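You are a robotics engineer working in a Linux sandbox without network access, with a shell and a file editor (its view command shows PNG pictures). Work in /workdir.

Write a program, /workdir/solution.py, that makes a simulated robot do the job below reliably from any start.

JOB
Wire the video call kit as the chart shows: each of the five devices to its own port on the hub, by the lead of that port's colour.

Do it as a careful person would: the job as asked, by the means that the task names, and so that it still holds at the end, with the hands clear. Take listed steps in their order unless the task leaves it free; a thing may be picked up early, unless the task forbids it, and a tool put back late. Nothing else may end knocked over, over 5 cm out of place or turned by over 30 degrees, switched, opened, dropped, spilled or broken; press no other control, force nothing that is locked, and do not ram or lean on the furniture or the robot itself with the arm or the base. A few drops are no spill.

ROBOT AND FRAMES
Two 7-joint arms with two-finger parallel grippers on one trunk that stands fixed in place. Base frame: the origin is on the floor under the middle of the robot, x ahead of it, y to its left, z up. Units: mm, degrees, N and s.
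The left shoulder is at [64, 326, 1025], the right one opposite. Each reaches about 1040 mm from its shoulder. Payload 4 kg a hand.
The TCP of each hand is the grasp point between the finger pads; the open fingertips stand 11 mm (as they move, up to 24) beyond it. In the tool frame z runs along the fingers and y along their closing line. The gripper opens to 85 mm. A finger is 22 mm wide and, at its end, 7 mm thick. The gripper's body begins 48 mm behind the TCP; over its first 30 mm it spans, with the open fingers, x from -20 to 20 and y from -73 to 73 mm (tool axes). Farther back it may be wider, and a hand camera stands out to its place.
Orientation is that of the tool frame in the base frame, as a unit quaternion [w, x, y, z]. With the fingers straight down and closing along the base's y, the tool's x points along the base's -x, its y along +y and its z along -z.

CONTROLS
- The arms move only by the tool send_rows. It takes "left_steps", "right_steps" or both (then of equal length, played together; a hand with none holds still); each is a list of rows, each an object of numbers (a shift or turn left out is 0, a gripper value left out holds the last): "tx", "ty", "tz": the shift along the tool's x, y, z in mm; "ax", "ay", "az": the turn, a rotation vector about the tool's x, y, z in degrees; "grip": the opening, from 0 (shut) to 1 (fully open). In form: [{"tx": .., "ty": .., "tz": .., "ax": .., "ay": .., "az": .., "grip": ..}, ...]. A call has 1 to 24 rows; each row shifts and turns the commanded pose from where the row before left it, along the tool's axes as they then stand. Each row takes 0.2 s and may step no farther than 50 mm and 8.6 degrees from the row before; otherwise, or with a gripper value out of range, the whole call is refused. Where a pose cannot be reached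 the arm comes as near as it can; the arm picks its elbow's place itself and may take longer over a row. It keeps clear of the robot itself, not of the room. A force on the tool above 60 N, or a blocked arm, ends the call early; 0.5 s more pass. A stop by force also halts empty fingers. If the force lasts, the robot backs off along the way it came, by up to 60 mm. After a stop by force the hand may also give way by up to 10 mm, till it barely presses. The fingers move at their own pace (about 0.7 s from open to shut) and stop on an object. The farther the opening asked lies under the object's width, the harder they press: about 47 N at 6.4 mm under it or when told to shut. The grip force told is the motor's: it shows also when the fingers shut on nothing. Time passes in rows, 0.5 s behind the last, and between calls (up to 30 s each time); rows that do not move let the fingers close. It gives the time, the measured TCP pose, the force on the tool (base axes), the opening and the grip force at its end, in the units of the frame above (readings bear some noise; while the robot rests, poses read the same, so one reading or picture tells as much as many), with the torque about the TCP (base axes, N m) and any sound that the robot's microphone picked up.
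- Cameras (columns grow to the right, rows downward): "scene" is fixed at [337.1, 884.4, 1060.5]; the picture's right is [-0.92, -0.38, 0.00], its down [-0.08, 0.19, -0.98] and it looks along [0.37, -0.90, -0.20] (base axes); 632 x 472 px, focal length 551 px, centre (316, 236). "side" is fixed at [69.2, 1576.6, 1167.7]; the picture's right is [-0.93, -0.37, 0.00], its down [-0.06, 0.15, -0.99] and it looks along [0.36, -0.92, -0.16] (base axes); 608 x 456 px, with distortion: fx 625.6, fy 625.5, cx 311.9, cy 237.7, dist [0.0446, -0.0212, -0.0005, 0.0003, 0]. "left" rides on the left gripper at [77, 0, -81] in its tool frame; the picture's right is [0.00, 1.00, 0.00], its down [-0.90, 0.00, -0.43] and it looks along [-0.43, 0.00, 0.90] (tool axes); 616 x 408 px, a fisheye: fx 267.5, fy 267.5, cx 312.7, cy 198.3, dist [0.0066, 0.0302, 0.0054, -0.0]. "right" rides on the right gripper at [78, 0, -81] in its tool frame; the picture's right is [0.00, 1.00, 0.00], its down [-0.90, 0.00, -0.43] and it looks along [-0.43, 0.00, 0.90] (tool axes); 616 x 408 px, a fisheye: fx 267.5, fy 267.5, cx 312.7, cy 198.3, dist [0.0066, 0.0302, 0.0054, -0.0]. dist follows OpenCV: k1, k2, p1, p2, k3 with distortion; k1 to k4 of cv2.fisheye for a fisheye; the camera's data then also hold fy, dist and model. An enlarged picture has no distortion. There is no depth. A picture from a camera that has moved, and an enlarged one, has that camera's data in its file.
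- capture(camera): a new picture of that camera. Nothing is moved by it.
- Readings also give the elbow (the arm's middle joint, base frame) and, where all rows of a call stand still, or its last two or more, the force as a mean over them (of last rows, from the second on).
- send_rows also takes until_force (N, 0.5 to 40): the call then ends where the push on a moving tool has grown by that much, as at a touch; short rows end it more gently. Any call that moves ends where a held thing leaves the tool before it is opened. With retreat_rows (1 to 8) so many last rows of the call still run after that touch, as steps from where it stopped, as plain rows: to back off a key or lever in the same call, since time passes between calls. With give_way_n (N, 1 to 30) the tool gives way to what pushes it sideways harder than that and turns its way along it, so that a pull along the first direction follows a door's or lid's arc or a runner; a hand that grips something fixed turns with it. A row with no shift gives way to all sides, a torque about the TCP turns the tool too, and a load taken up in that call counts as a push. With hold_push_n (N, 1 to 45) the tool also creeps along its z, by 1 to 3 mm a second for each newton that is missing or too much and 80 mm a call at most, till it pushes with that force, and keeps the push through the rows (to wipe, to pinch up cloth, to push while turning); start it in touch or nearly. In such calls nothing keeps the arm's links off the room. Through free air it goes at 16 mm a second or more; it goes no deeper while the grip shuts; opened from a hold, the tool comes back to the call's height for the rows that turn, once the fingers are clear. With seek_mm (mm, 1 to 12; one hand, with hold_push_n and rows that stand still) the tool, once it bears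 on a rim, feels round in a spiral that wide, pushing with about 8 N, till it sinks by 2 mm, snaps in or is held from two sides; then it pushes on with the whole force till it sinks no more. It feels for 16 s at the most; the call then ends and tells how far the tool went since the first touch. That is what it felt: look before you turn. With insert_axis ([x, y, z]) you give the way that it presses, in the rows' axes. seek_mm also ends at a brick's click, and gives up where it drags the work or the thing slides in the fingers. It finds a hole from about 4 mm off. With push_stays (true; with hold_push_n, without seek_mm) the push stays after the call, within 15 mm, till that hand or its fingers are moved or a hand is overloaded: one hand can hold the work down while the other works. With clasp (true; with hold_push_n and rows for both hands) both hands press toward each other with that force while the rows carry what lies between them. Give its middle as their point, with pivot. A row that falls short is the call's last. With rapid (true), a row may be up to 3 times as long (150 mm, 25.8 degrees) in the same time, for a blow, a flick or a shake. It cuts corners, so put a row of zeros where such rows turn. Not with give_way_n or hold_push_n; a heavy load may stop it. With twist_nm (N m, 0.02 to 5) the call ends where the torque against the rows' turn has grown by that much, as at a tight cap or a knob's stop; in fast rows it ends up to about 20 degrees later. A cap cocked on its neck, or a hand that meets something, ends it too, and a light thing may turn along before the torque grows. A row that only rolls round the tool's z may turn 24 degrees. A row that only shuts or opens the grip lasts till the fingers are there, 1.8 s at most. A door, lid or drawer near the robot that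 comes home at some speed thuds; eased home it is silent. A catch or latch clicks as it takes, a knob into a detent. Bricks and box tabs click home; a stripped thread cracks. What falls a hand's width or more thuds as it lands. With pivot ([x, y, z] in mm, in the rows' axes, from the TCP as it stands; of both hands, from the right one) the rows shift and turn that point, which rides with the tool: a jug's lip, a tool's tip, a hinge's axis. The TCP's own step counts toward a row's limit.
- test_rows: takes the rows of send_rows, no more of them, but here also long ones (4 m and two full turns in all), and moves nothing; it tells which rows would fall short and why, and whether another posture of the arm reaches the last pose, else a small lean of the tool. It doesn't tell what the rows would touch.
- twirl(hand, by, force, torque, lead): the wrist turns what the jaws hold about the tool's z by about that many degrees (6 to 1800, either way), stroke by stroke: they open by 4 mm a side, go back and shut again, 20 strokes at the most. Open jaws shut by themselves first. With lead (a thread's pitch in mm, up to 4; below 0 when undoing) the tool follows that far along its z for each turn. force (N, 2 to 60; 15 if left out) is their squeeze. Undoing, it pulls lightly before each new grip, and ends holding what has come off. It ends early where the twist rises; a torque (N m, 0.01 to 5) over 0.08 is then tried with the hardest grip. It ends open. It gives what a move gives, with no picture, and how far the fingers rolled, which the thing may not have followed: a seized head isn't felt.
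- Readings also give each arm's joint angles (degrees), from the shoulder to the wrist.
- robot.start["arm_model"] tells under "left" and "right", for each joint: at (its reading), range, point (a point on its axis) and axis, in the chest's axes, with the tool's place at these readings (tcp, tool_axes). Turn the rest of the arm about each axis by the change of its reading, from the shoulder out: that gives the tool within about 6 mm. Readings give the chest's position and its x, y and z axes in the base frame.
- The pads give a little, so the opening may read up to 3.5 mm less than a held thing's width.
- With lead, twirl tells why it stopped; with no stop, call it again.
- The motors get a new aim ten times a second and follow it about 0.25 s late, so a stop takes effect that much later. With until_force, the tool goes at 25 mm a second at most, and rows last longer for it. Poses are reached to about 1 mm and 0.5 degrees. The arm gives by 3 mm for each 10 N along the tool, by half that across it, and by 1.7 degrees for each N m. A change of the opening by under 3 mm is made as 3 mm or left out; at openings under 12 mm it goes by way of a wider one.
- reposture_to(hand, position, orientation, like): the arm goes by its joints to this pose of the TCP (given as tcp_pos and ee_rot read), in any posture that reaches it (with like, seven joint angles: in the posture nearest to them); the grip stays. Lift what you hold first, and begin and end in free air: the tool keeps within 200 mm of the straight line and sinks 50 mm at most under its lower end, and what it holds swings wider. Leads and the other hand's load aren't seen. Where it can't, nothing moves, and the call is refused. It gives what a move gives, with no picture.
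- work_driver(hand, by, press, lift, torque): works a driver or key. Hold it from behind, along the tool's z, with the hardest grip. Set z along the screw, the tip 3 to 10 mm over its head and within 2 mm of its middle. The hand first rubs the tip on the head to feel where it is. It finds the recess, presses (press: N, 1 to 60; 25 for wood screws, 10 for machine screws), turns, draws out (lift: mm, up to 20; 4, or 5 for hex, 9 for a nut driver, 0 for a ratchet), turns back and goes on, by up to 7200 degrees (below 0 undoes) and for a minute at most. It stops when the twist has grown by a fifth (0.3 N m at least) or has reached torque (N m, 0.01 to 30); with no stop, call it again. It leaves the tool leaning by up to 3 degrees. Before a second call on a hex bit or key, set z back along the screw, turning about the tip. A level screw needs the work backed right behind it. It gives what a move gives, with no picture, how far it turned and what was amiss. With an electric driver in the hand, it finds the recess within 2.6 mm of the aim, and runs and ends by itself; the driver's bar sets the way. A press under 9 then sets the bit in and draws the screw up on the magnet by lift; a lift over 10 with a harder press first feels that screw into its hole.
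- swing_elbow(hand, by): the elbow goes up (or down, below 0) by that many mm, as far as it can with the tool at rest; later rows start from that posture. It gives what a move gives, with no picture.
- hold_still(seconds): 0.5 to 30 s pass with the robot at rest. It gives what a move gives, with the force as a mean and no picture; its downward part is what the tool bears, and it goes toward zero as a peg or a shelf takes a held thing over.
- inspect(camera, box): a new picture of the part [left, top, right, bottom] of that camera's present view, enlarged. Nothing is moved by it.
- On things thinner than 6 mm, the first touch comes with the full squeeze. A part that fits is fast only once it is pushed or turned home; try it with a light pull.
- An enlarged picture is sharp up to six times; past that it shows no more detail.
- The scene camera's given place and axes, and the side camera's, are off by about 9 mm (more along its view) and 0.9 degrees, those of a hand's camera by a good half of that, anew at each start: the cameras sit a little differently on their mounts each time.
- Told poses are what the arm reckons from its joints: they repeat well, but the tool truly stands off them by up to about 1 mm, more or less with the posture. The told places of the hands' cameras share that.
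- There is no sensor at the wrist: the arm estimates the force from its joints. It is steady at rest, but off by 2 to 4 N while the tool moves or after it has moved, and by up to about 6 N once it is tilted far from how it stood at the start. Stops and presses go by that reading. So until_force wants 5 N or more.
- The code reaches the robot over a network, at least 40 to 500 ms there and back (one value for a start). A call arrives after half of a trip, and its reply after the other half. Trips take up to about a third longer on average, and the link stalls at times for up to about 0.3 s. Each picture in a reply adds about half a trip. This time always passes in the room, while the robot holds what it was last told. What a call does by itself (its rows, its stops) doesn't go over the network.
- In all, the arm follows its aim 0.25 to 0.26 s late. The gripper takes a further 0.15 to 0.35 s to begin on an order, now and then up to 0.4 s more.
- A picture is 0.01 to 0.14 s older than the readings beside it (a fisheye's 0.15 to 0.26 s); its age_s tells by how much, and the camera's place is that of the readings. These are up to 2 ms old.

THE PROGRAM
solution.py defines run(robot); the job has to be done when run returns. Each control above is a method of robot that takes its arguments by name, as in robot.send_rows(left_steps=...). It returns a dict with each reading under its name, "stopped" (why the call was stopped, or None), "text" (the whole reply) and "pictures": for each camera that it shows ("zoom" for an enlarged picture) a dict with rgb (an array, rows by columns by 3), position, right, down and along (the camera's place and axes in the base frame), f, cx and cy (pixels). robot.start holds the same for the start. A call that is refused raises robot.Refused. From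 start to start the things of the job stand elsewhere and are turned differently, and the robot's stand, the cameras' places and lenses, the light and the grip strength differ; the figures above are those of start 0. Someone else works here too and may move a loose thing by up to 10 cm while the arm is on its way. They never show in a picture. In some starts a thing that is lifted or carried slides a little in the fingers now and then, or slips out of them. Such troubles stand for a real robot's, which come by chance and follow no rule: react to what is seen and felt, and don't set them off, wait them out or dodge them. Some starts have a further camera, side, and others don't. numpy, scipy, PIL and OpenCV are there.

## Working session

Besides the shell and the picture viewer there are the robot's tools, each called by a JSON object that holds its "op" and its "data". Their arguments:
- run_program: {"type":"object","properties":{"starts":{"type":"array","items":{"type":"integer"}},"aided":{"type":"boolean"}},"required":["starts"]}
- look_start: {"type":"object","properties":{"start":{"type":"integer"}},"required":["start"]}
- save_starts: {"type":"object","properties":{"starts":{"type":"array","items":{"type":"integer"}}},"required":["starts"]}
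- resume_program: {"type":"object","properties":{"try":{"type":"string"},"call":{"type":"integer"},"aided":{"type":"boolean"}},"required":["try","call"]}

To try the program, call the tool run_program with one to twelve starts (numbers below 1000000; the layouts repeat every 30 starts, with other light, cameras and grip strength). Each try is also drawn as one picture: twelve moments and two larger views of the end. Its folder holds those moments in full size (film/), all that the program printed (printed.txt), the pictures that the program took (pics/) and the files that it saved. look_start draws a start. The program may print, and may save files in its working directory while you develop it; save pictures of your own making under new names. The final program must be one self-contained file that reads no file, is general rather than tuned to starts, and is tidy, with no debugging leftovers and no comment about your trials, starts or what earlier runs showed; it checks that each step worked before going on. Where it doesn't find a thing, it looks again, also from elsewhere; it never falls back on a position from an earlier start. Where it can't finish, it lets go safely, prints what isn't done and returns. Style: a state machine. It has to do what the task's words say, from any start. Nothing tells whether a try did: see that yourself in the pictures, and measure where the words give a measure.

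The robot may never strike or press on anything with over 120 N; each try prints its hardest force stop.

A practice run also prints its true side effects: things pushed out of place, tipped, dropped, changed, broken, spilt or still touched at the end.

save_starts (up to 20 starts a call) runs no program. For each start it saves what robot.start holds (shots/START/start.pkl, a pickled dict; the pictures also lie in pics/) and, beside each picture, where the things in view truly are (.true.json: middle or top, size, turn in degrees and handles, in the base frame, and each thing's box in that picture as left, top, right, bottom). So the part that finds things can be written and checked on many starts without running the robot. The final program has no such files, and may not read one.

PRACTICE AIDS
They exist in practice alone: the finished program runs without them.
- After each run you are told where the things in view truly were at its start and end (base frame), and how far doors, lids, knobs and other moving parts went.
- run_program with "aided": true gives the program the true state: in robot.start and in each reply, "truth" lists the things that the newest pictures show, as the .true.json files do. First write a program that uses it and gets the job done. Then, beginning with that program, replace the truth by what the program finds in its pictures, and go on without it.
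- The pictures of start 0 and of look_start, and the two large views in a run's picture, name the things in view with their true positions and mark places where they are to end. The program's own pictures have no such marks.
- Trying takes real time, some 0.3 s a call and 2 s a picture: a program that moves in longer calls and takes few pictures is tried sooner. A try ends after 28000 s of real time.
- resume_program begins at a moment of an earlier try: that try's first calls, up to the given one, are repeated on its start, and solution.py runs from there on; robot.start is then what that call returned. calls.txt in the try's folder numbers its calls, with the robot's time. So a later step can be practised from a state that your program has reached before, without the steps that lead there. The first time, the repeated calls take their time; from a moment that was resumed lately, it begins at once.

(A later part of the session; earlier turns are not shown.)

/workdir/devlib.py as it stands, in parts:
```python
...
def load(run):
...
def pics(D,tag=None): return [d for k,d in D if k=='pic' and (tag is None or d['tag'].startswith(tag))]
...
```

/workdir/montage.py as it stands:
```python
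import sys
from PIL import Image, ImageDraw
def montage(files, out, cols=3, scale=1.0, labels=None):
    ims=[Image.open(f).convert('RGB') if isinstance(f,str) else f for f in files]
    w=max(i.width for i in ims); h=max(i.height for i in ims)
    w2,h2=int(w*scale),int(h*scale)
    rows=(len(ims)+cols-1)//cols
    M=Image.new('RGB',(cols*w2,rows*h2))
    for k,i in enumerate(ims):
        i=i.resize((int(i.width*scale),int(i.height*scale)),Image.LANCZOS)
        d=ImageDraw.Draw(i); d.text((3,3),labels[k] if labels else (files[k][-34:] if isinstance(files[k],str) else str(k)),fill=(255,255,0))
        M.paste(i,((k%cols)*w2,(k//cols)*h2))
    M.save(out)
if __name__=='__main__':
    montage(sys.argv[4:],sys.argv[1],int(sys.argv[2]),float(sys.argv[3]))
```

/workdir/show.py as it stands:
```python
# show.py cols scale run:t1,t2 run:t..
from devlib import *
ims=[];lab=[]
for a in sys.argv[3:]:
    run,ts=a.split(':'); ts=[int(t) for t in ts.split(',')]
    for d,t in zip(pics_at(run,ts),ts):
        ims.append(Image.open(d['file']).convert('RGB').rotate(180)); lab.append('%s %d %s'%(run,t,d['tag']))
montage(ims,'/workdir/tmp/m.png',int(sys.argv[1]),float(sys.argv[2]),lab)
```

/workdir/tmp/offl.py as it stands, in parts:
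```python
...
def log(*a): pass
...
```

```bash
cd /workdir; cat > mv.py <<'EOF'
import sys,re
def moves(run):
    out=[];cur=None;lastk=None
    for l in open(f'/workdir/runs/{run}/log.txt'):
        w=l.replace('np.float64','').split()
        if len(w)<2: continue
        t,k=int(w[0]),w[1]
        if k in('.','pic'): continue
        if k=='pad': out.append(['pad',w[2],w[3],w[4]]) if not(out and out[-1][0]=='pad') else out[-1].extend(w[2:5])
        if k=='kit': kit=' '.join(w[2:20])
        if k=='plan' and lastk!='plan':
            s=' '.join(w[2:]); s=re.sub(r'array|\.(?=[\],) ])|flat |round |cost.*|[(),]','',s); s=re.sub(r'\[ ','[',s); s=re.sub(r'\[+','[',s); s=re.sub(r'\]+',']',s).replace('[] ','').replace('-> None','').replace('grip ','g')
            cur=[str(t),s]; out.append(cur)
        elif cur is not None:
            if k=='close':
                m=re.search(r'\[\s*(\S+)\s+(\S+)\s+(\S+?)\s*\] yaw (\S+) pitch (\S+)',l); cur.append('c(z%.0f p%.0f%s)'%(float(m[3])-740,float(m[5]),' side' if 'on side' in l else ''))
            elif k=='barred': cur.append('BARRED'+w[2][:4])
            elif k=='width': cur.append('w'+w[2])
            elif k=='PUSH':
                n=int(w[3])
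                if cur[-1].startswith('T'): cur.pop()
                cur.append('T%d'%(n+1))
            elif k in('LOST','STOPPED','SEAT','lay','UNWIRED','REPUSH','HANG','DROP'): cur.append(k)
        lastk=k
    return kit,out
for run in sys.argv[1:]:
    kit,out=moves(run); print('#####',run,kit)
    for o in out: print(' '.join(o))
EOF
./py mv.py 016_start330 016_start332 016_start335 016_start336 016_start337 016_start338
```

```text
##### 016_start330 54 [0.58, 0.23, 4.94, -0.54, -0.0, -0.12, 1.66, -3.28, 7.61, 0.09, -0.19, 0.38, -0.02, 704.47, 782.18] rms 0.31
pad r -0.11 -1.62 r -1.86 -1.53 l -0.23 -2.06 l -0.93 -2.17
141 wire r green [608 91] -> -90 g0.1  c(z14 p-5) w15.9 T7 lay
359 wire l green [564 102] -> 110 g0.1  c(z6 p-1) w15.9 T1 SEAT
456 wire r green [623 29] -> -90 g1.4  c(z17 p-9) BARREDNone
467 pull l green cord [562 45]  [579 -55] [-0 -1] 63] g0.0  w2.7
562 wire r green [588 -45] -> -90 g0.1  c(z9 p-5) w15.9 T1 SEAT
648 wire l blue [645 306] -> 154 [580 439] g1.4  c(z5 p-1) w17.6 STOPPED lay
807 wire l blue [582 398] -> 450 g0.1  c(z6 p-1) w17.3 T1 SEAT
896 wire l blue [513 289] -> 154 g5.3  c(z6 p-2) w16.7 T1 SEAT
997 wire r white [640 -6] -> -336 [599 24] g4.1  c(z6 p2) w21.9 T7 lay
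1333 wire r white [589 -366] -> -336 g0.1  c(z6 p-17) w11.9 lay
1416 wire r white [583 -190] -> -336 g0.1  c(z14 p-10) w0.0
1458 wire l yellow [553 -124] -> 198 [600 358] g0.6  c(z7 p-1) w15.9 T1 SEAT
1606 wire l yellow [638 284] -> 318 g4.1  c(z5 p-1) w15.9 T1 SEAT
1691 move r white [568 -184]  [579 -134] 60 0] g0.1  c(z10 p-4) w21.9
1758 wire r white [577 -134] -> -336 g0.1  c(z14 p-29) w21.3 T7 lay
1946 pull r white cord [535 -243]  [579 -143] [-0 -1] 70] g0.0  w2.7
2049 wire l red [551 312] -> 22 g6.6  c(z8 p0) w11.6 LOST
2122 wire r white [608 -127] -> -336 g0.1  c(z11 p-18) w21.3 T7 SEAT
2280 wire l white [576 -21] -> 66 g0.1  c(z3 p2) w24.0
2323 move l white on side [584 -26]  [619 24] 60 -52] g0.1  c(z14 p-11 side) w11.9
2370 pull r white cord [489 -142]  [599 8] [0 1] 151] g0.1  w2.7
2453 wire l white [643 -11] -> 66 g8.1  c(z1 p-11) BARREDNone
2462 pull r white cord [536 -210]  [619 -10] [0 1] 226] g0.0  w0.0
2510 wire l white [640 -12] -> 66 g4.1  c(z14 p-18) w21.9 T7 lay
2690 move r white on side [609 16]  [579 16] 30 52] g4.7  c(z17 p-3 side) w11.9
2769 wire l white [580 18] -> 66 g0.1  c(z6 p3) w20.8 T3 SEAT
2885 wire l red [561 289] -> 22 g6.8  c(z10 p-11) w11.9 T1 SEAT
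3016 wire r red [606 301] -> -209 g35.1  c(z12 p2) BARRED80.1
3022 pull l red cord [613 182]  [619 -18] [-0 -1] 120] g0.1  w2.7
3150 pull l red cord [581 116]  [619 -9] [-0 -1] 281] g0.0 
3182 pull l red cord [569 139]  [619 -11] [-0 -1] 257] g0.0  w2.7 STOPPED lay
3290 wire r red [589 54] -> -209 g0.4  c(z19 p-29) w11.9 T4 SEAT
##### 016_start332 54 [4.03, 1.03, 2.61, -0.03, 0.58, -0.51, 1.05, -3.96, -1.17, -0.05, -0.15, 0.24, -0.11, 704.0, 782.36] rms 0.28
pad r 0.81 1.27 r -0.05 1.44 l -1.19 -1.18 l 0.54 -0.48
161 wire r green [615 104] -> -90 g1.5  c(z8 p-2) w16.0 T1 SEAT
287 wire l green [567 80] -> 109 g0.1  c(z7 p-1) w16.0 T1 SEAT
392 wire r white [620 -79] -> -335 [619 25] g18.0  c(z7 p-1) BARRED51.3
409 pull r white cord [636 -137]  [559 -111] [0 1] 61] g3.5 
447 wire r white [620 -80] -> -335 [619 25] g18.1  c(z7 p-1) BARRED51.4
462 wire l blue [638 302] -> 449 [579 164] g4.1  c(z6 p-1) w17.6 T7 lay
801 wire l blue [582 246] -> 449 g0.1  c(z5 p-1) w16.8 T7 lay
1076 wire r white [620 -80] -> -335 [619 25] g18.0  c(z8 p-1) BARRED46.7
1089 wire l blue [620 299] -> 449 g0.1  c(z7 p-4) w16.8 T1 SEAT
1179 wire l blue [632 210] -> 153 g0.1  c(z6 p-0) w17.2 T7 lay
1407 wire l blue [591 147] -> 153 g0.1  c(z7 p-2) w16.8 T4 SEAT
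1536 wire r yellow [588 -184] -> 197 [600 283] g8.1  c(z8 p-1) w16.0 STOPPED lay
1662 wire l yellow [542 -217] -> 197 [600 308] g0.1  c(z8 p-2) w16.0 T1 SEAT
1807 wire l yellow [588 338] -> 317 g0.1  c(z7 p-0) w16.0 T1 SEAT
1890 wire l red [584 471] -> 22 [579 -213] g0.1  c(z5 p2) w12.0 STOPPED lay
2072 wire r white [620 -81] -> -335 [619 25] g19.5  c(z8 p-1) BARRED47.3
2087 pull r red cord [542 -184]  [559 -108] [0 1] 100] g0.0  w2.8
2167 wire r red [552 -177] -> -208 [619 27] g4.1  c(z13 p-7) w12.0 T1 SEAT
2323 wire l red [605 5] -> 22 g0.1  c(z7 p-8) w11.6 T1 SEAT
2403 wire r white [621 -80] -> 66 [578 -344] g17.9  c(z9 p-2) BARRED50.2
2413 pull r white cord [637 -140]  [578 -265] [0 1] 62] g3.5  w2.0
2514 move r white on side [572 -277]  [579 -251] 90 -52] g0.1  c(z12 p-0 side) w12.0
2566 move r white on side [572 -276]  [579 -250] 30 52] g0.1  c(z14 p-1 side) w12.0
2616 move r white on side [572 -275]  [579 -250] 90 -52] g0.1  c(z12 p-0 side) w12.0
2681 pull r white cord [606 -317]  [579 -242] [0 1] 54] g0.0  w2.4
2795 pull r white cord [612 -309]  [578 -258] [0 1] 59] g0.0 
2830 move r white on side [560 -282]  [578 -257] 30 52] g0.1  c(z12 p-0 side) w12.0
2882 move r white on side [561 -282]  [578 -257] 90 -52] g0.1  c(z12 p-1 side) w12.0
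2929 pull r white cord [610 -229]  [579 -254] [-0 -1] 73] g0.0 
2966 pull r white cord [610 -230]  [579 -254] [-0 -1] 73] g0.0 
3003 move r white on side [561 -282]  [578 -257] 30 52] g0.1  c(z13 p-1 side) w12.0
3048 move r white on side [560 -282]  [578 -257] 90 -52] g0.1  c(z12 p0 side) w12.0
3097 move r white on side [560 -283]  [578 -257] 30 52] g0.1  c(z13 p-0 side) w12.0
##### 016_start335 55 [-1.12, -2.32, -4.07, -0.32, 0.55, -0.17, -0.13, 0.96, -1.6, 0.56, -0.62, -0.44, 0.04, 705.0, 782.37] rms 0.30
pad r 0.22 2.26 r 0.95 2.60 l -0.41 0.62 l -0.24 0.31
164 wire l blue [645 356] -> 154 g4.1  c(z7 p-2) w17.2 T1 SEAT
315 wire l blue [603 356] -> 450 g4.8  c(z5 p-0) w16.8 T7
564 wire l blue [683 431] -> 450 g14.4  c(z8 p-1) w16.8 T7 lay
793 wire l blue [558 537] -> 450 g0.1  c(z7 p-2) w16.8 T1 SEAT
902 wire l yellow [543 -139] -> 318 [560 183] g9.7  c(z8 p0) w16.0 T3 SEAT
1083 wire l yellow [547 174] -> 198 g0.1  c(z7 p0) w16.0 T1 SEAT
1172 wire r green [619 94] -> -90 g0.1  c(z8 p2) w16.0 T1 SEAT
1270 wire l green [577 85] -> 110 g0.1 
1271 pull l green cord [587 33]  [620 83] [-0 1] 53] g0.0  w3.2
1360 wire l green [615 82] -> 110 g0.1  c(z9 p-13) w16.0 T1 SEAT
1456 wire r white [620 9] -> -335 [560 75] g4.4  c(z12 p-5) w21.2 T7 lay
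1712 wire r white [567 -131] -> -335 g0.1  c(z8 p1) w20.8 T1 SEAT
1810 wire l white [538 3] -> 66 g0.1  c(z7 p2) w21.2 T1 SEAT
1899 wire l red [605 508] -> 22 [600 -188] g0.1  c(z3 p3) w12.0 T1 SEAT
2072 wire r red [567 -127] -> -208 g0.1  c(z7 p0) w12.0 T1 SEAT
##### 016_start336 56 [-1.24, -2.75, -1.96, 0.26, -0.24, -0.1, 0.86, 3.9, -0.93, -0.25, 0.25, -0.48, -0.07, 705.38, 782.24] rms 0.30
pad r -0.87 -0.31 r -0.05 -0.26 l 0.58 0.51 l -0.41 -0.18
173 wire r white [641 89] -> 66 [580 -344] g5.4  c(z7 p0) w21.6 T1 SEAT
407 wire r white [579 -361] -> -335 g0.1  c(z6 p1) w20.7 T1 SEAT
509 wire l green [522 66] -> 110 g2.8  c(z7 p0) w16.0 T1 SEAT
613 wire r green [590 67] -> -90 g0.1  c(z6 p-1) w16.0 T1 SEAT
711 wire l red [626 458] -> 22 [620 -38] g0.1  c(z7 p1) w12.0 T1 SEAT
890 wire r red [595 33] -> -208 g0.4  c(z12 p14) w12.0 T1 SEAT
1011 wire l blue [655 282] -> 154 g8.1  c(z7 p-1) w17.6 T1 SEAT
1106 wire l blue [613 293] -> 450 g0.1  c(z6 p-1) w17.1 T6 SEAT
1275 wire l yellow [544 -106] -> 198 [621 308] g12.4  c(z6 p2) w16.8 T1 SEAT
1438 wire l yellow [670 216] -> 318 g21.8  c(z7 p2) w16.0 lay
1556 wire l yellow [616 318] -> 318 g0.1  c(z9 p2) w16.0 T1 SEAT
##### 016_start337 53 [7.55, -0.07, 15.48, 0.48, -0.46, 0.33, -2.85, 4.54, -0.31, -0.06, -0.25, 0.2, -0.09, 704.57, 782.4] rms 0.37
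pad r 2.43 3.99 r 0.29 4.11 l 0.77 1.12 l -0.28 0.54
160 wire l green [515 98] -> 159 g0.1  c(z6 p-1) w16.1 T1 SEAT
300 wire r green [582 127] -> -41 g0.1  c(z15 p-7) BARREDNone
312 pull l green cord [529 112]  [560 62] [-0 -1] 55] g0.0  w3.1
419 wire r green [554 74] -> -41 g0.6 
421 pull l green cord [545 126]  [560 126] [-0 -1] 53] g0.0  w3.1
522 wire l green [556 135] -> -41 g0.1  c(z8 p-6) w16.1 T1 SEAT
625 wire l yellow [533 -114] -> 367 [620 232] g9.7  c(z8 p-2) w16.9 T2 SEAT
812 wire l yellow [645 260] -> 247 g0.1  c(z10 p-1) w16.1 T1 SEAT
902 wire r white [663 120] -> -286 g24.4  c(z7 p1) w22.4 T5 SEAT
1136 wire l white [587 146] -> 115 g5.4  c(z4 p-1) BARRED37.5
1149 wire l red [599 519] -> 71 [579 -163] g0.1  c(z8 p1) w12.0 STOPPED lay
1318 wire l white [587 147] -> 115 g5.4  c(z4 p-4) BARRED41.7
1330 wire r red [583 -114] -> -159 g0.1  c(z10 p1) w12.0 T2 SEAT
1421 wire l red [555 -78] -> 71 g0.1  c(z7 p1) w12.0 T1 SEAT
1521 wire l white [587 147] -> 115 g5.4  c(z7 p-0) BARRED30.9
1532 wire l blue [624 436] -> 203 [580 489] g0.1  c(z2 p2) w17.2 T1 SEAT
1667 wire l blue [544 429] -> 499 g0.1  c(z6 p-0) w16.9 T7 lay
1892 wire l white [587 147] -> 115 g5.1  c(z6 p-2) BARRED31.1
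1903 wire l blue [582 498] -> 499 g0.1  c(z7 p-4) w16.9 T1 SEAT
1991 wire l white [586 147] -> 115 g5.5  c(z1 p0) w21.6 T5 SEAT
##### 016_start338 63 [1.01, 1.32, -4.71, -0.21, -0.36, 0.15, -0.03, 1.76, -9.3, -0.39, 0.44, -0.12, 0.01, 704.85, 782.47] rms 0.36
pad r -1.64 -1.22 r 0.21 -0.99 l 0.59 0.01 l -1.20 -0.75
162 wire r green [604 42] -> -140 g0.1  c(z5 p0) w15.9 T1 SEAT
279 wire l green [562 56] -> 60 g0.1  c(z6 p-0) w15.9 T1 SEAT
376 wire l blue [561 273] -> 402 g0.2  c(z7 p-1) w17.3 T2 SEAT
488 wire l blue [625 295] -> 104 g0.1  c(z8 p-2) w17.3 T2 SEAT
584 wire r yellow [558 -192] -> 149 [600 259] g4.1  c(z9 p-1) w16.5 T1 SEAT
716 wire l yellow [588 228] -> 268 g0.1  c(z9 p-3) w15.9 T1 SEAT
800 wire r white [638 -38] -> -384 [600 -24] g9.1  c(z6 p3) w21.6 T7 lay
1100 wire r white [598 -169] -> -384 g0.1  c(z9 p-5) w21.3 T7 lay
1296 wire r white [591 -205] -> -384 g0.1  c(z10 p-8) w21.3 T7 lay
1479 wire r white [580 -180] -> -384 g0.1  c(z10 p-12) w21.3 T2 SEAT
1573 wire l white [574 -69] -> 16 g0.1  c(z10 p-8) w21.3 T7 lay
1783 wire l white [599 -33] -> 16 g0.1  c(z12 p-10) w21.3 T7 lay
1978 wire l white [600 -33] -> 16 g0.1  c(z8 p-6) w20.8 T7 lay
2254 wire l white [597 -35] -> 16 g0.1  c(z10 p-9) w21.3 T1 SEAT
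2338 wire l red [635 442] -> -28 [620 -213] g6.7  c(z8 p-1) w11.9 T1 SEAT
2498 wire r red [646 -150] -> -258 g7.8  c(z10 p-7) w11.1 T1
2588 wire r red [666 -278] -> -258 g1.1  c(z8 p3) w11.9 T1 SEAT
```

```bash
cd /workdir; ./py mv.py 016_start339 016_start340 016_start341 016_start342 016_start343
```

```text
##### 016_start339 59 [3.78, 2.34, 12.71, -0.09, 0.39, 0.57, -7.58, -6.12, -4.28, -0.67, -0.18, 0.34, 0.01, 704.86, 782.34] rms 0.31
pad r -1.65 -2.00 r 0.20 -1.90 l 0.14 0.24 l -0.63 -0.08
178 wire r white [613 -25] -> 16 [580 -394] g3.3  c(z7 p-1) w20.7 T7 lay
571 wire r white [566 -307] -> -385 g0.1  c(z7 p1) w20.7 T1 SEAT
679 wire l white [627 -80] -> 16 g3.1  c(z8 p-0) w20.7 T1 SEAT
780 wire l red [539 436] -> -28 [560 -238] g0.1  c(z8 p1) w11.6 T1 SEAT
967 wire r red [540 -213] -> -258 g5.0  c(z9 p0) w11.9 T1 SEAT
1074 wire l blue [642 318] -> 104 [580 389] g4.1  c(z8 p-3) w17.7 T1 SEAT
1220 wire l blue [551 338] -> 400 g0.1  c(z8 p-1) w16.7 T7 lay
1488 wire l blue [581 419] -> 400 g0.1  c(z8 p-4) w16.7 T1 SEAT
1569 wire r yellow [592 -143] -> 148 [560 308] g7.7  c(z8 p-0) w16.0 STOPPED lay
1717 wire r green [634 61] -> -140 g4.7  c(z7 p-1) w16.0 T7 lay
2051 pull l green cord [530 -7]  [560 118] [-0 1] 45] g0.0  w2.7
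2146 wire r green [558 107] -> -140 [580 45] g0.1  c(z7 p-2) w16.0 T1 SEAT
2263 wire l green [556 30] -> 60 g0.1  c(z12 p10) w16.0 T1 SEAT
##### 016_start340 53 [6.21, -2.1, -10.81, -0.26, 0.59, 0.41, 2.76, 1.77, 5.35, -0.56, 0.35, 0.22, -0.11, 704.04, 781.93] rms 0.37
pad r 0.74 -0.20 r -0.56 0.60 l 0.26 0.38 l -0.82 0.03
159 wire l green [550 163] -> 159 g0.1  c(z6 p0) w15.9 T1 SEAT
297 wire r green [592 184] -> -40 g0.6  c(z5 p0) w15.9
368 wire r green [605 209] -> -40 g5.9  c(z4 p0) w16.4 T3 SEAT
542 wire l yellow [551 -103] -> 367 [580 257] g16.7  c(z6 p1) w15.9 T1 SEAT
676 wire l yellow [570 337] -> 247 g5.7  c(z9 p1 side)
694 pull l yellow cord [551 397]  [560 247] [-0 -1] 64] g0.0  w0.0
755 wire l yellow [560 330] -> 247 g1.9  c(z8 p-1 side)
772 move l yellow on side [559 330]  [560 230] -30 -52] g0.9  c(z8 p-1 side) w14.0
866 wire l yellow [546 277] -> 247 g0.1  c(z9 p-0 side)
883 pull l yellow cord [545 325]  [559 200] [-0 -1] 48] g0.0  w2.0
964 move l yellow on side [567 216]  [580 267] -90 52] g3.6  c(z8 p1 side) w14.0
1045 wire l yellow [582 269] -> 247 g0.5  c(z7 p-1) w15.9 T1 SEAT
1126 wire l red [595 500] -> 71 [579 -188] g0.1  c(z5 p0) w12.0 T2 SEAT
1324 wire r red [608 -151] -> -159 g2.5  c(z7 p0) w11.6 T1 SEAT
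1402 wire l blue [633 413] -> 203 [580 489] g0.7  c(z3 p-1) w16.8 T1 SEAT
1555 wire l blue [537 431] -> 499 g0.1  c(z2 p-0) w16.8 T1 SEAT
1648 pull r white cord [628 -11]  [579 -161] [0 1] 151] g4.2  w3.2
1775 wire r white [549 -193] -> 115 [578 -294] g0.1  c(z10 p-4) w20.8 T2 SEAT
1988 wire r white [565 -211] -> -285 g0.1  c(z8 p-1) w20.8 T1 SEAT
##### 016_start341 56 [-0.08, 1.4, 3.14, 0.53, -0.71, 0.39, -2.88, -2.06, -2.3, 0.25, -0.3, -0.14, -0.01, 704.56, 782.38] rms 0.20
pad r 0.18 0.26 r -0.08 0.23 l 0.12 -0.40 l -0.42 -0.56
155 wire l green [552 121] -> 110 g0.1  c(z7 p-1) w15.8 T1 SEAT
287 wire r green [596 134] -> -90 g7.5  c(z6 p-1) w15.8 T2 SEAT
438 wire l yellow [508 -115] -> 317 [560 183] g1.3 
440 wire l yellow [552 -116] -> 317 [560 183] g0.7  c(z8 p1) w15.8 T2 SEAT
600 pull r white cord [625 -30]  [580 -155] [0 1] 63] g4.5  w3.3
720 wire r white [587 -164] -> -335 [560 75] g0.1  c(z16 p-32) w21.1 STOPPED lay
963 wire r white [619 -66] -> -335 g5.1  c(z5 p-28) w11.9 lay
1069 wire l white [590 -4] -> 66 g0.1  c(z7 p0) w20.8 T1 SEAT
1166 move r white on side [607 -137]  [580 -337] 0 -52] g0.1  c(z14 p-4 side) w11.9
1210 pull r white cord [518 -74]  [580 -274] [-0 -1] 109] g0.0  w3.3 STOPPED lay
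1322 move r white on side [636 -159]  [580 -334] 30 52] g0.1  c(z9 p2 side) w11.9
1367 pull r white cord [520 -117]  [580 -317] [-0 -1] 123] g0.0  w2.6 STOPPED lay
1490 move r white on side [554 -151]  [580 -326] 60 -52] g0.1  c(z12 p-4 side) w11.9
1535 pull r white cord [522 -189]  [580 -339] [-0 -1] 51] g0.0  w1.7
1624 wire l red [612 492] -> 22 [580 -188] g0.1  c(z6 p2) w11.9 T1 SEAT
1790 wire r red [566 -32] -> -208 g0.1  c(z7 p1) w11.9 T1 SEAT
1891 wire l blue [621 303] -> 154 [580 439] g4.0  c(z7 p-2) w16.8 T1 SEAT
2042 wire l blue [557 347] -> 449 g0.2  c(z11 p-19) w16.8 T1 SEAT
2151 pull r white cord [586 -283]  [580 -283] [-0 -1] 52] g0.0  w2.0
2220 wire r white [597 -251] -> -335 g0.1  c(z11 p-16) w20.8 T1 SEAT
##### 016_start342 52 [3.51, 2.52, 11.45, 0.51, -0.15, -0.72, -5.95, 2.21, 4.66, 0.37, -0.52, 0.37, 0.04, 704.81, 782.42] rms 0.30
pad r 0.55 1.28 r -0.37 1.63 l -0.40 0.04 l 0.43 -0.19
171 wire l green [556 187] -> 210 g0.1  c(z7 p-2) w16.0 T1 SEAT
304 wire l green [600 185] -> 11 g3.1  c(z7 p-0) w16.0 T2 SEAT
450 wire l yellow [542 -43] -> 418 [560 308] g0.1  c(z7 p1) w16.0 T1 SEAT
576 wire l yellow [555 292] -> 298 g0.1  c(z7 p0) w16.0 T1 SEAT
663 wire r white [610 104] -> -235 [580 -50] g10.4  c(z6 p2) w21.6 T6 SEAT
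969 wire l white [551 -62] -> 166 g0.7 
970 pull l white cord [541 -109]  [620 91] [-0 1] 48] g0.0  w3.2
1075 wire l white [620 80] -> 166 g0.1  c(z9 p-11) w21.2 T7 lay
1274 wire l white [560 213] -> 166 g0.1  c(z12 p-9) w20.8 T7 lay
1466 wire l white [618 119] -> 166 g0.1  c(z10 p-8) w20.8 T7 lay
1653 wire l white [560 213] -> 166 g0.1  c(z10 p-9) w21.2 T7 lay
1855 move l white [561 211]  [620 111] 90 0] g0.1  c(z10 p-10) w20.8
1936 wire l white [620 112] -> 166 g0.1  c(z9 p-9) w21.2 T1 SEAT
2045 wire l red [648 563] -> 122 [560 -163] g9.1  c(z8 p1) w11.6 T1
2235 wire l blue [639 417] -> 254 [579 539] g11.5  c(z6 p-0) w17.2 LOST
2304 wire l blue [639 404] -> 254 [579 539] g4.1  c(z6 p-1) w17.2 T1 SEAT
2455 wire l blue [550 447] -> 550 g0.1  c(z6 p-1) w16.8 T7
2686 wire l blue [679 543] -> 550 g8.1  c(z6 p-0) w17.2 T1 SEAT
2806 wire l red [610 -170] -> 122 [560 -163] g8.5  c(z6 p1) BARRED45.2
2817 pull r red cord [580 -135]  [560 -185] [0 -1] 46] g0.0  w1.6
2904 wire r red [574 -169] -> -107 [580 228] g0.1  c(z6 p1) w11.6 STOPPED lay
3025 wire l red [581 -247] -> 122 [560 -188] g0.1  c(z1 p4) w12.0 STOPPED lay
3130 move r red [549 -175]  [580 -250] -30 0] g0.1  c(z7 p1) w12.0
3199 wire l red [578 -247] -> 122 [560 -163] g0.1  c(z4 p2) w12.0 STOPPED lay
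##### 016_start343 56 [4.38, -2.88, -0.72, -0.21, 0.3, -0.11, 2.27, -2.3, 5.71, -0.38, 0.1, -0.11, -0.09, 704.03, 782.48] rms 0.30
pad r 0.32 -1.07 r -0.83 -0.73 l -0.66 0.37 l -0.45 -0.44
163 wire l red [648 539] -> 21 [599 -214] g4.1  c(z6 p2) w12.0 T1 SEAT
394 wire r red [586 -140] -> -209 g13.0  c(z14 p-13) w11.6 T1 SEAT
494 wire l blue [663 365] -> 153 g4.1  c(z3 p1) w17.6 T1 SEAT
596 wire l blue [609 242] -> 449 g0.1  c(z6 p-1) w16.8 T1 SEAT
711 wire l yellow [524 -96] -> 197 [599 307] g5.4  c(z8 p-0) w16.4 T1 SEAT
891 wire l yellow [565 261] -> 317 g0.9  c(z9 p-5) w16.0 T2 SEAT
1014 pull r white cord [632 67]  [619 -83] [0 1] 50] g0.0  w2.8
1115 wire r white [630 -64] -> 65 [579 -345] g8.1  c(z11 p-2) w21.6
1158 wire r white [630 -63] -> -335 [599 50] g9.1  c(z11 p-1) w22.0 T1 SEAT
1343 wire l white [671 -34] -> 65 g4.1  c(z7 p-0) w20.8 T1 SEAT
1438 wire l green [549 200] -> 109 g4.1  c(z7 p-1) w16.0 T1 SEAT
1522 wire r green [592 184] -> -91 g17.7  c(z7 p-2) BARRED75.9
1529 pull r green cord [595 118]  [619 -82] [-0 -1] 67] g0.0  w3.2
1630 move l green on side [634 -46]  [619 -96] 0 -52] g4.1  c(z14 p-18 side) w14.0
1712 wire r green [606 -110] -> -91 g0.1  c(z9 p-1) w16.0 T1 SEAT
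```

```bash
cd /workdir; ./py - <<'EOF'
from devlib import *
D=load('016_start335')
P=pics(D,'AIM')
for d in P[1:2]:
    for t in d['truth']: print(t)
EOF
./lg 016_start335 315 900 | grep -v SURVEY
```

```text
{'name': 'blue lead', 'centre': [571.0, 295.0, 767.0], 'corners': [[640.0, 161.0, 781.0], [667.0, 154.0, 782.0], [625.0, 450.0, 782.0], [570.0, 419.0, 772.0]], 'top_z': 792.0}
{'name': 'blue plug', 'centre': [647.0, 450.0, 782.0], 'size': [17.0, 11.0, 49.0], 'yaw': -90.0, 'tilt': 90, 'foot_top_z': [777.0, 788.0]}
{'name': 'blue plug', 'centre': [690.0, 154.0, 782.0], 'size': [17.0, 11.0, 49.0], 'yaw': -90.0, 'tilt': 90, 'foot_top_z': [776.0, 788.0]}
{'name': 'yellow lead', 'centre': [556.0, -243.0, 743.0], 'corners': [[568.0, -306.0, 742.0], [586.0, -165.0, 747.0], [542.0, -161.0, 747.0], [535.0, -306.0, 742.0]], 'top_z': 747.0}
{'name': 'yellow plug', 'centre': [544.0, -136.0, 747.0], 'size': [16.0, 14.0, 53.0], 'yaw': -6.0, 'tilt': 90, 'foot_top_z': [740.0, 754.0]}
{'name': 'yellow plug', 'centre': [588.0, -141.0, 747.0], 'size': [16.0, 14.0, 53.0], 'yaw': -6.0, 'tilt': 90, 'foot_top_z': [740.0, 754.0]}
{'name': 'green lead', 'centre': [616.0, -24.0, 743.0], 'corners': [[612.0, -105.0, 742.0], [648.0, -96.0, 742.0], [623.0, 71.0, 747.0], [579.0, 65.0, 747.0]], 'top_z': 747.0}
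{'name': 'green plug', 'centre': [575.0, 89.0, 747.0], 'size': [16.0, 14.0, 53.0], 'yaw': 9.0, 'tilt': 90, 'foot_top_z': [740.0, 754.0]}
{'name': 'green plug', 'centre': [619.0, 95.0, 747.0], 'size': [16.0, 14.0, 53.0], 'yaw': 9.0, 'tilt': 90, 'foot_top_z': [740.0, 754.0]}
{'name': 'red lead', 'centre': [577.0, 390.0, 743.0], 'corners': [[557.0, 307.0, 742.0], [640.0, 471.0, 746.0], [598.0, 486.0, 746.0], [529.0, 321.0, 742.0]], 'top_z': 746.0}
{'name': 'red plug', 'centre': [607.0, 510.0, 746.0], 'size': [12.0, 12.0, 54.0], 'yaw': -21.0, 'tilt': 90, 'foot_top_z': [740.0, 752.0]}
{'name': 'red plug', 'centre': [648.0, 494.0, 746.0], 'size': [12.0, 12.0, 54.0], 'yaw': -20.0, 'tilt': 90, 'foot_top_z': [740.0, 752.0]}
{'name': 'white lead', 'centre': [630.0, -193.0, 743.0], 'corners': [[636.0, -314.0, 742.0], [661.0, -58.0, 746.0], [619.0, -57.0, 748.0], [605.0, -307.0, 742.0]], 'top_z': 748.0}
{'name': 'white plug', 'centre': [620.0, -34.0, 747.0], 'size': [21.0, 12.0, 49.0], 'yaw': -4.0, 'tilt': 88, 'foot_top_z': [740.0, 754.0]}
{'name': 'white plug', 'centre': [663.0, -36.0, 746.0], 'size': [21.0, 12.0, 49.0], 'yaw': -4.0, 'tilt': 90, 'foot_top_z': [740.0, 752.0]}
 315 plan wire l blue flat [603. 356.] -> 450 [] grip 4.8 cost -25.2
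 331 close flat [603.3 356.2 744.9] yaw 88.6 pitch -0.0 roll -0.6 [[1.0, 1.0], [0.79, 0.73]]
 331 grip 29 [-1.9 0. 21.8] tilt 15 lean -0 cost 3.1
 338 touch True short -0.6
 343 width 16.8
 344 held blue [0.9, 0.9, 0.0, 0.1, -0.0, 0.0] tip [0.9 1. 0. ] score 1.00 w 16.8
 377 held blue [0.7, -0.5, 0.1, -0.2, -0.2, 1.1] tip [ 0.7 -0. 0.1] score 0.73 w 17.2
 377 hole blue [0.0, -0.12, 0.31]
 386 PUSH blue 0 9 depth 2.0 - off [0.6 1. ] [ 1.1 -0.1 1.7]
 394 held blue [-0.1, 0.1, 0.0, 0.0, -0.1, 0.3] tip [-0.1 0.2 0. ] score 0.90 w 16.8
 394 hole blue [0.0, 0.02, 0.69]
 405 PUSH blue 1 9 depth 4.9 - off [0.7 1.4] [ 0.5 1.4 -2. ]
 409 PUSH blue 1 18 depth 5.1 - off [0.7 1.4] [-3.3 -0.6 1.2]
 414 PUSH blue 1 40 depth 10.4 - off [ 0.9 -1.1] [-33.7 -5.2 6.7]
 421 held blue [-0.0, 0.2, 0.1, -0.9, -0.3, -0.0] tip [-0. 0.2 0.2] score 0.68 w 16.8
 421 hole blue [0.0, -0.58, 0.27]
 430 PUSH blue 2 9 depth 3.2 - off [-0.6 -0.4] [-0.4 -0.3 1. ]
 433 PUSH blue 2 18 depth 3.2 - off [0.1 0.1] [-2.9 0.3 2.2]
 439 held blue [-0.6, 0.0, 0.0, -0.2, -0.1, 0.1] tip [-0.6 0.1 0. ] score 0.88 w 16.8
 439 hole blue [0.0, -0.49, -0.41]
 448 PUSH blue 3 9 depth 5.3 - off [1.4 3.4] [0.2 2.9 1.2]
 451 PUSH blue 3 18 depth 5.5 - off [1.4 3.2] [-1.4 3.5 0.5]
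 457 PUSH blue 3 40 depth 8.0 - off [1.5 2.3] [-29.9 -1.6 6.8]
 464 held blue [-0.4, 0.0, 0.0, -0.4, -0.1, 0.3] tip [-0.4 0.1 0. ] score 0.90 w 16.8
 464 hole blue [0.0, 0.71, -0.39]
 472 PUSH blue 4 9 depth 3.1 - off [-0.5 -2.2] [-0.9 0.7 -0.4]
 475 PUSH blue 4 18 depth 3.2 - off [-0.1 -2.2] [-1.4 1. 0.6]
 480 held blue [0.0, -0.0, 0.0, -0.2, -0.0, 0.3] tip [0. 0.1 0. ] score 0.90 w 16.8
 480 hole blue [0.0, 0.57, 0.61]
 488 PUSH blue 5 9 depth 4.6 - off [0.7 1.7] [ 0.6 -0.5 -0.1]
 491 PUSH blue 5 18 depth 5.4 - off [0.6 1.7] [-2. 0.5 2.2]
 496 PUSH blue 5 40 depth 9.1 - off [0.5 0.1] [-33.1 -4.9 9.7]
 504 held blue [0.1, -0.1, 0.1, -1.3, -0.2, 1.0] tip [0.1 0.3 0.1] score 0.70 w 16.8
 504 hole blue [0.0, -0.92, -0.21]
 513 PUSH blue 6 9 depth 2.8 - off [-2.2 -0.6] [-0.8 -0.5 1. ]
 516 PUSH blue 6 18 depth 2.9 - off [-1.2 -0.1] [-3.5 1.1 0.8]
 519 == SET_DOWN
 519 == LET_GO
 564 plan wire l blue flat [683. 431.] -> 450 [] grip 14.4 cost -7.6
 575 close flat [680.9 429.6 748.4] yaw 53.5 pitch -0.7 roll -1.9 [[1.0, 1.0], [0.71, 0.7]]
 575 grip 29 [-4.9 0. 25.6] tilt 33 lean 0 cost 20.0
 579 touch True short -1.6
 581 width 16.8
 582 held blue [-3.2, -0.6, -0.0, 0.3, 0.1, -0.1] tip [-3.2 -0.7 -0.1] score 1.00 w 16.8
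 606 held blue [0.0, 0.2, -0.1, 0.5, 0.4, 0.2] tip [ 0. 0.2 -0.2] score 0.98 w 16.8
 606 hole blue [0.0, -0.01, -0.11]
 615 PUSH blue 0 9 depth -2.4 - off [-0.6 0.6] [ 0.2 1.1 -0.3]
 621 held blue [1.4, 0.2, 0.1, -0.2, -0.1, 0.1] tip [1.4 0.2 0.1] score 1.00 w 16.8
 621 hole blue [0.0, -0.38, -0.31]
 631 PUSH blue 1 9 depth 0.4 - off [-0.3 0.2] [ 2.1 -1. -0.4]
 638 held blue [0.3, 0.6, 0.1, 0.1, -0.3, 0.1] tip [0.3 0.6 0.2] score 1.00 w 16.8
 638 hole blue [0.0, -0.9, -0.11]
 647 PUSH blue 2 9 depth -0.6 - off [ 0.3 -0.4] [0.1 0.1 0.7]
 654 held blue [0.4, 0.5, 0.1, 0.2, -0.5, 0.1] tip [0.4 0.6 0.3] score 1.00 w 16.8
 654 hole blue [0.0, -0.44, -0.83]
 661 PUSH blue 3 9 depth -3.2 - off [-0.1 3.3] [ 0. 0.3 -1.3]
 668 held blue [0.4, 0.1, 0.1, -0.3, -0.5, 0.0] tip [0.4 0.1 0.3] score 1.00 w 16.8
 668 hole blue [0.0, -0.67, -0.66]
 675 PUSH blue 4 9 depth -2.4 - off [ 0.4 -1.5] [-0.4 -0.6 3.1]
 682 held blue [1.0, 0.4, 0.1, -0.5, -0.6, 0.1] tip [1. 0.4 0.4] score 0.63 w 16.8
 682 hole blue [0.0, -1.01, 0.19]
 692 PUSH blue 5 9 depth -0.3 - off [0.9 0.6] [ 0.3 -1. -1.3]
 699 held blue [-0.3, -0.3, 0.0, 0.0, -0.1, -0.5] tip [-0.3 -0.5 0. ] score 1.00 w 16.8
 699 hole blue [0.0, -0.7, -0.46]
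 708 PUSH blue 6 9 depth -0.3 - off [-0. 0.5] [ 1.3 1. -0.2]
 710 == SET_DOWN
 710 lay (array([559.6, 549.4, 740.6]), 60, 0)
 742 == LET_GO
 793 plan wire l blue flat [558. 537.] -> 450 [] grip 0.1 cost -13.9
 806 close flat [557.7 535.9 747. ] yaw 87.4 pitch -1.9 roll -2.3 [[1.0, 1.0], [0.83, 0.79]]
 807 grip 29 [-1.9 0. 21.8] tilt 15 lean 0 cost 0.1
 811 touch True short -0.9
 814 width 16.8
 815 held blue [0.8, 0.7, 0.0, -0.0, -0.0, -0.0] tip [0.8 0.7 0. ] score 1.00 w 16.8
 841 held blue [-0.5, -0.6, 0.1, -0.0, -0.3, 0.2] tip [-0.5 -0.5 0.2] score 0.68 w 17.2
 841 hole blue [0.0, -0.26, 0.19]
 851 PUSH blue 0 9 depth 4.6 - off [0.9 2. ] [-0.7 0.5 2.3]
 855 PUSH blue 0 18 depth 6.0 - off [1.1 1.9] [-3.3 2. 2.8]
 861 PUSH blue 0 40 depth 11.7 snap off [ 1.3 -1.7] [-31.7 -4.9 7. ]
 867 SEAT blue [0.57, 0.97, 0.0] score 1.00
```

```bash
cd /workdir; ./py show.py 4 0.62 016_start335:377,394,421,464,606,638,841,867; cat runs/016_start335/printed.txt | head -40; ls runs/016_start335
```

```text
calls.txt
data.pkl
film
film.png
log.txt
pics
printed.txt
solution.py
```

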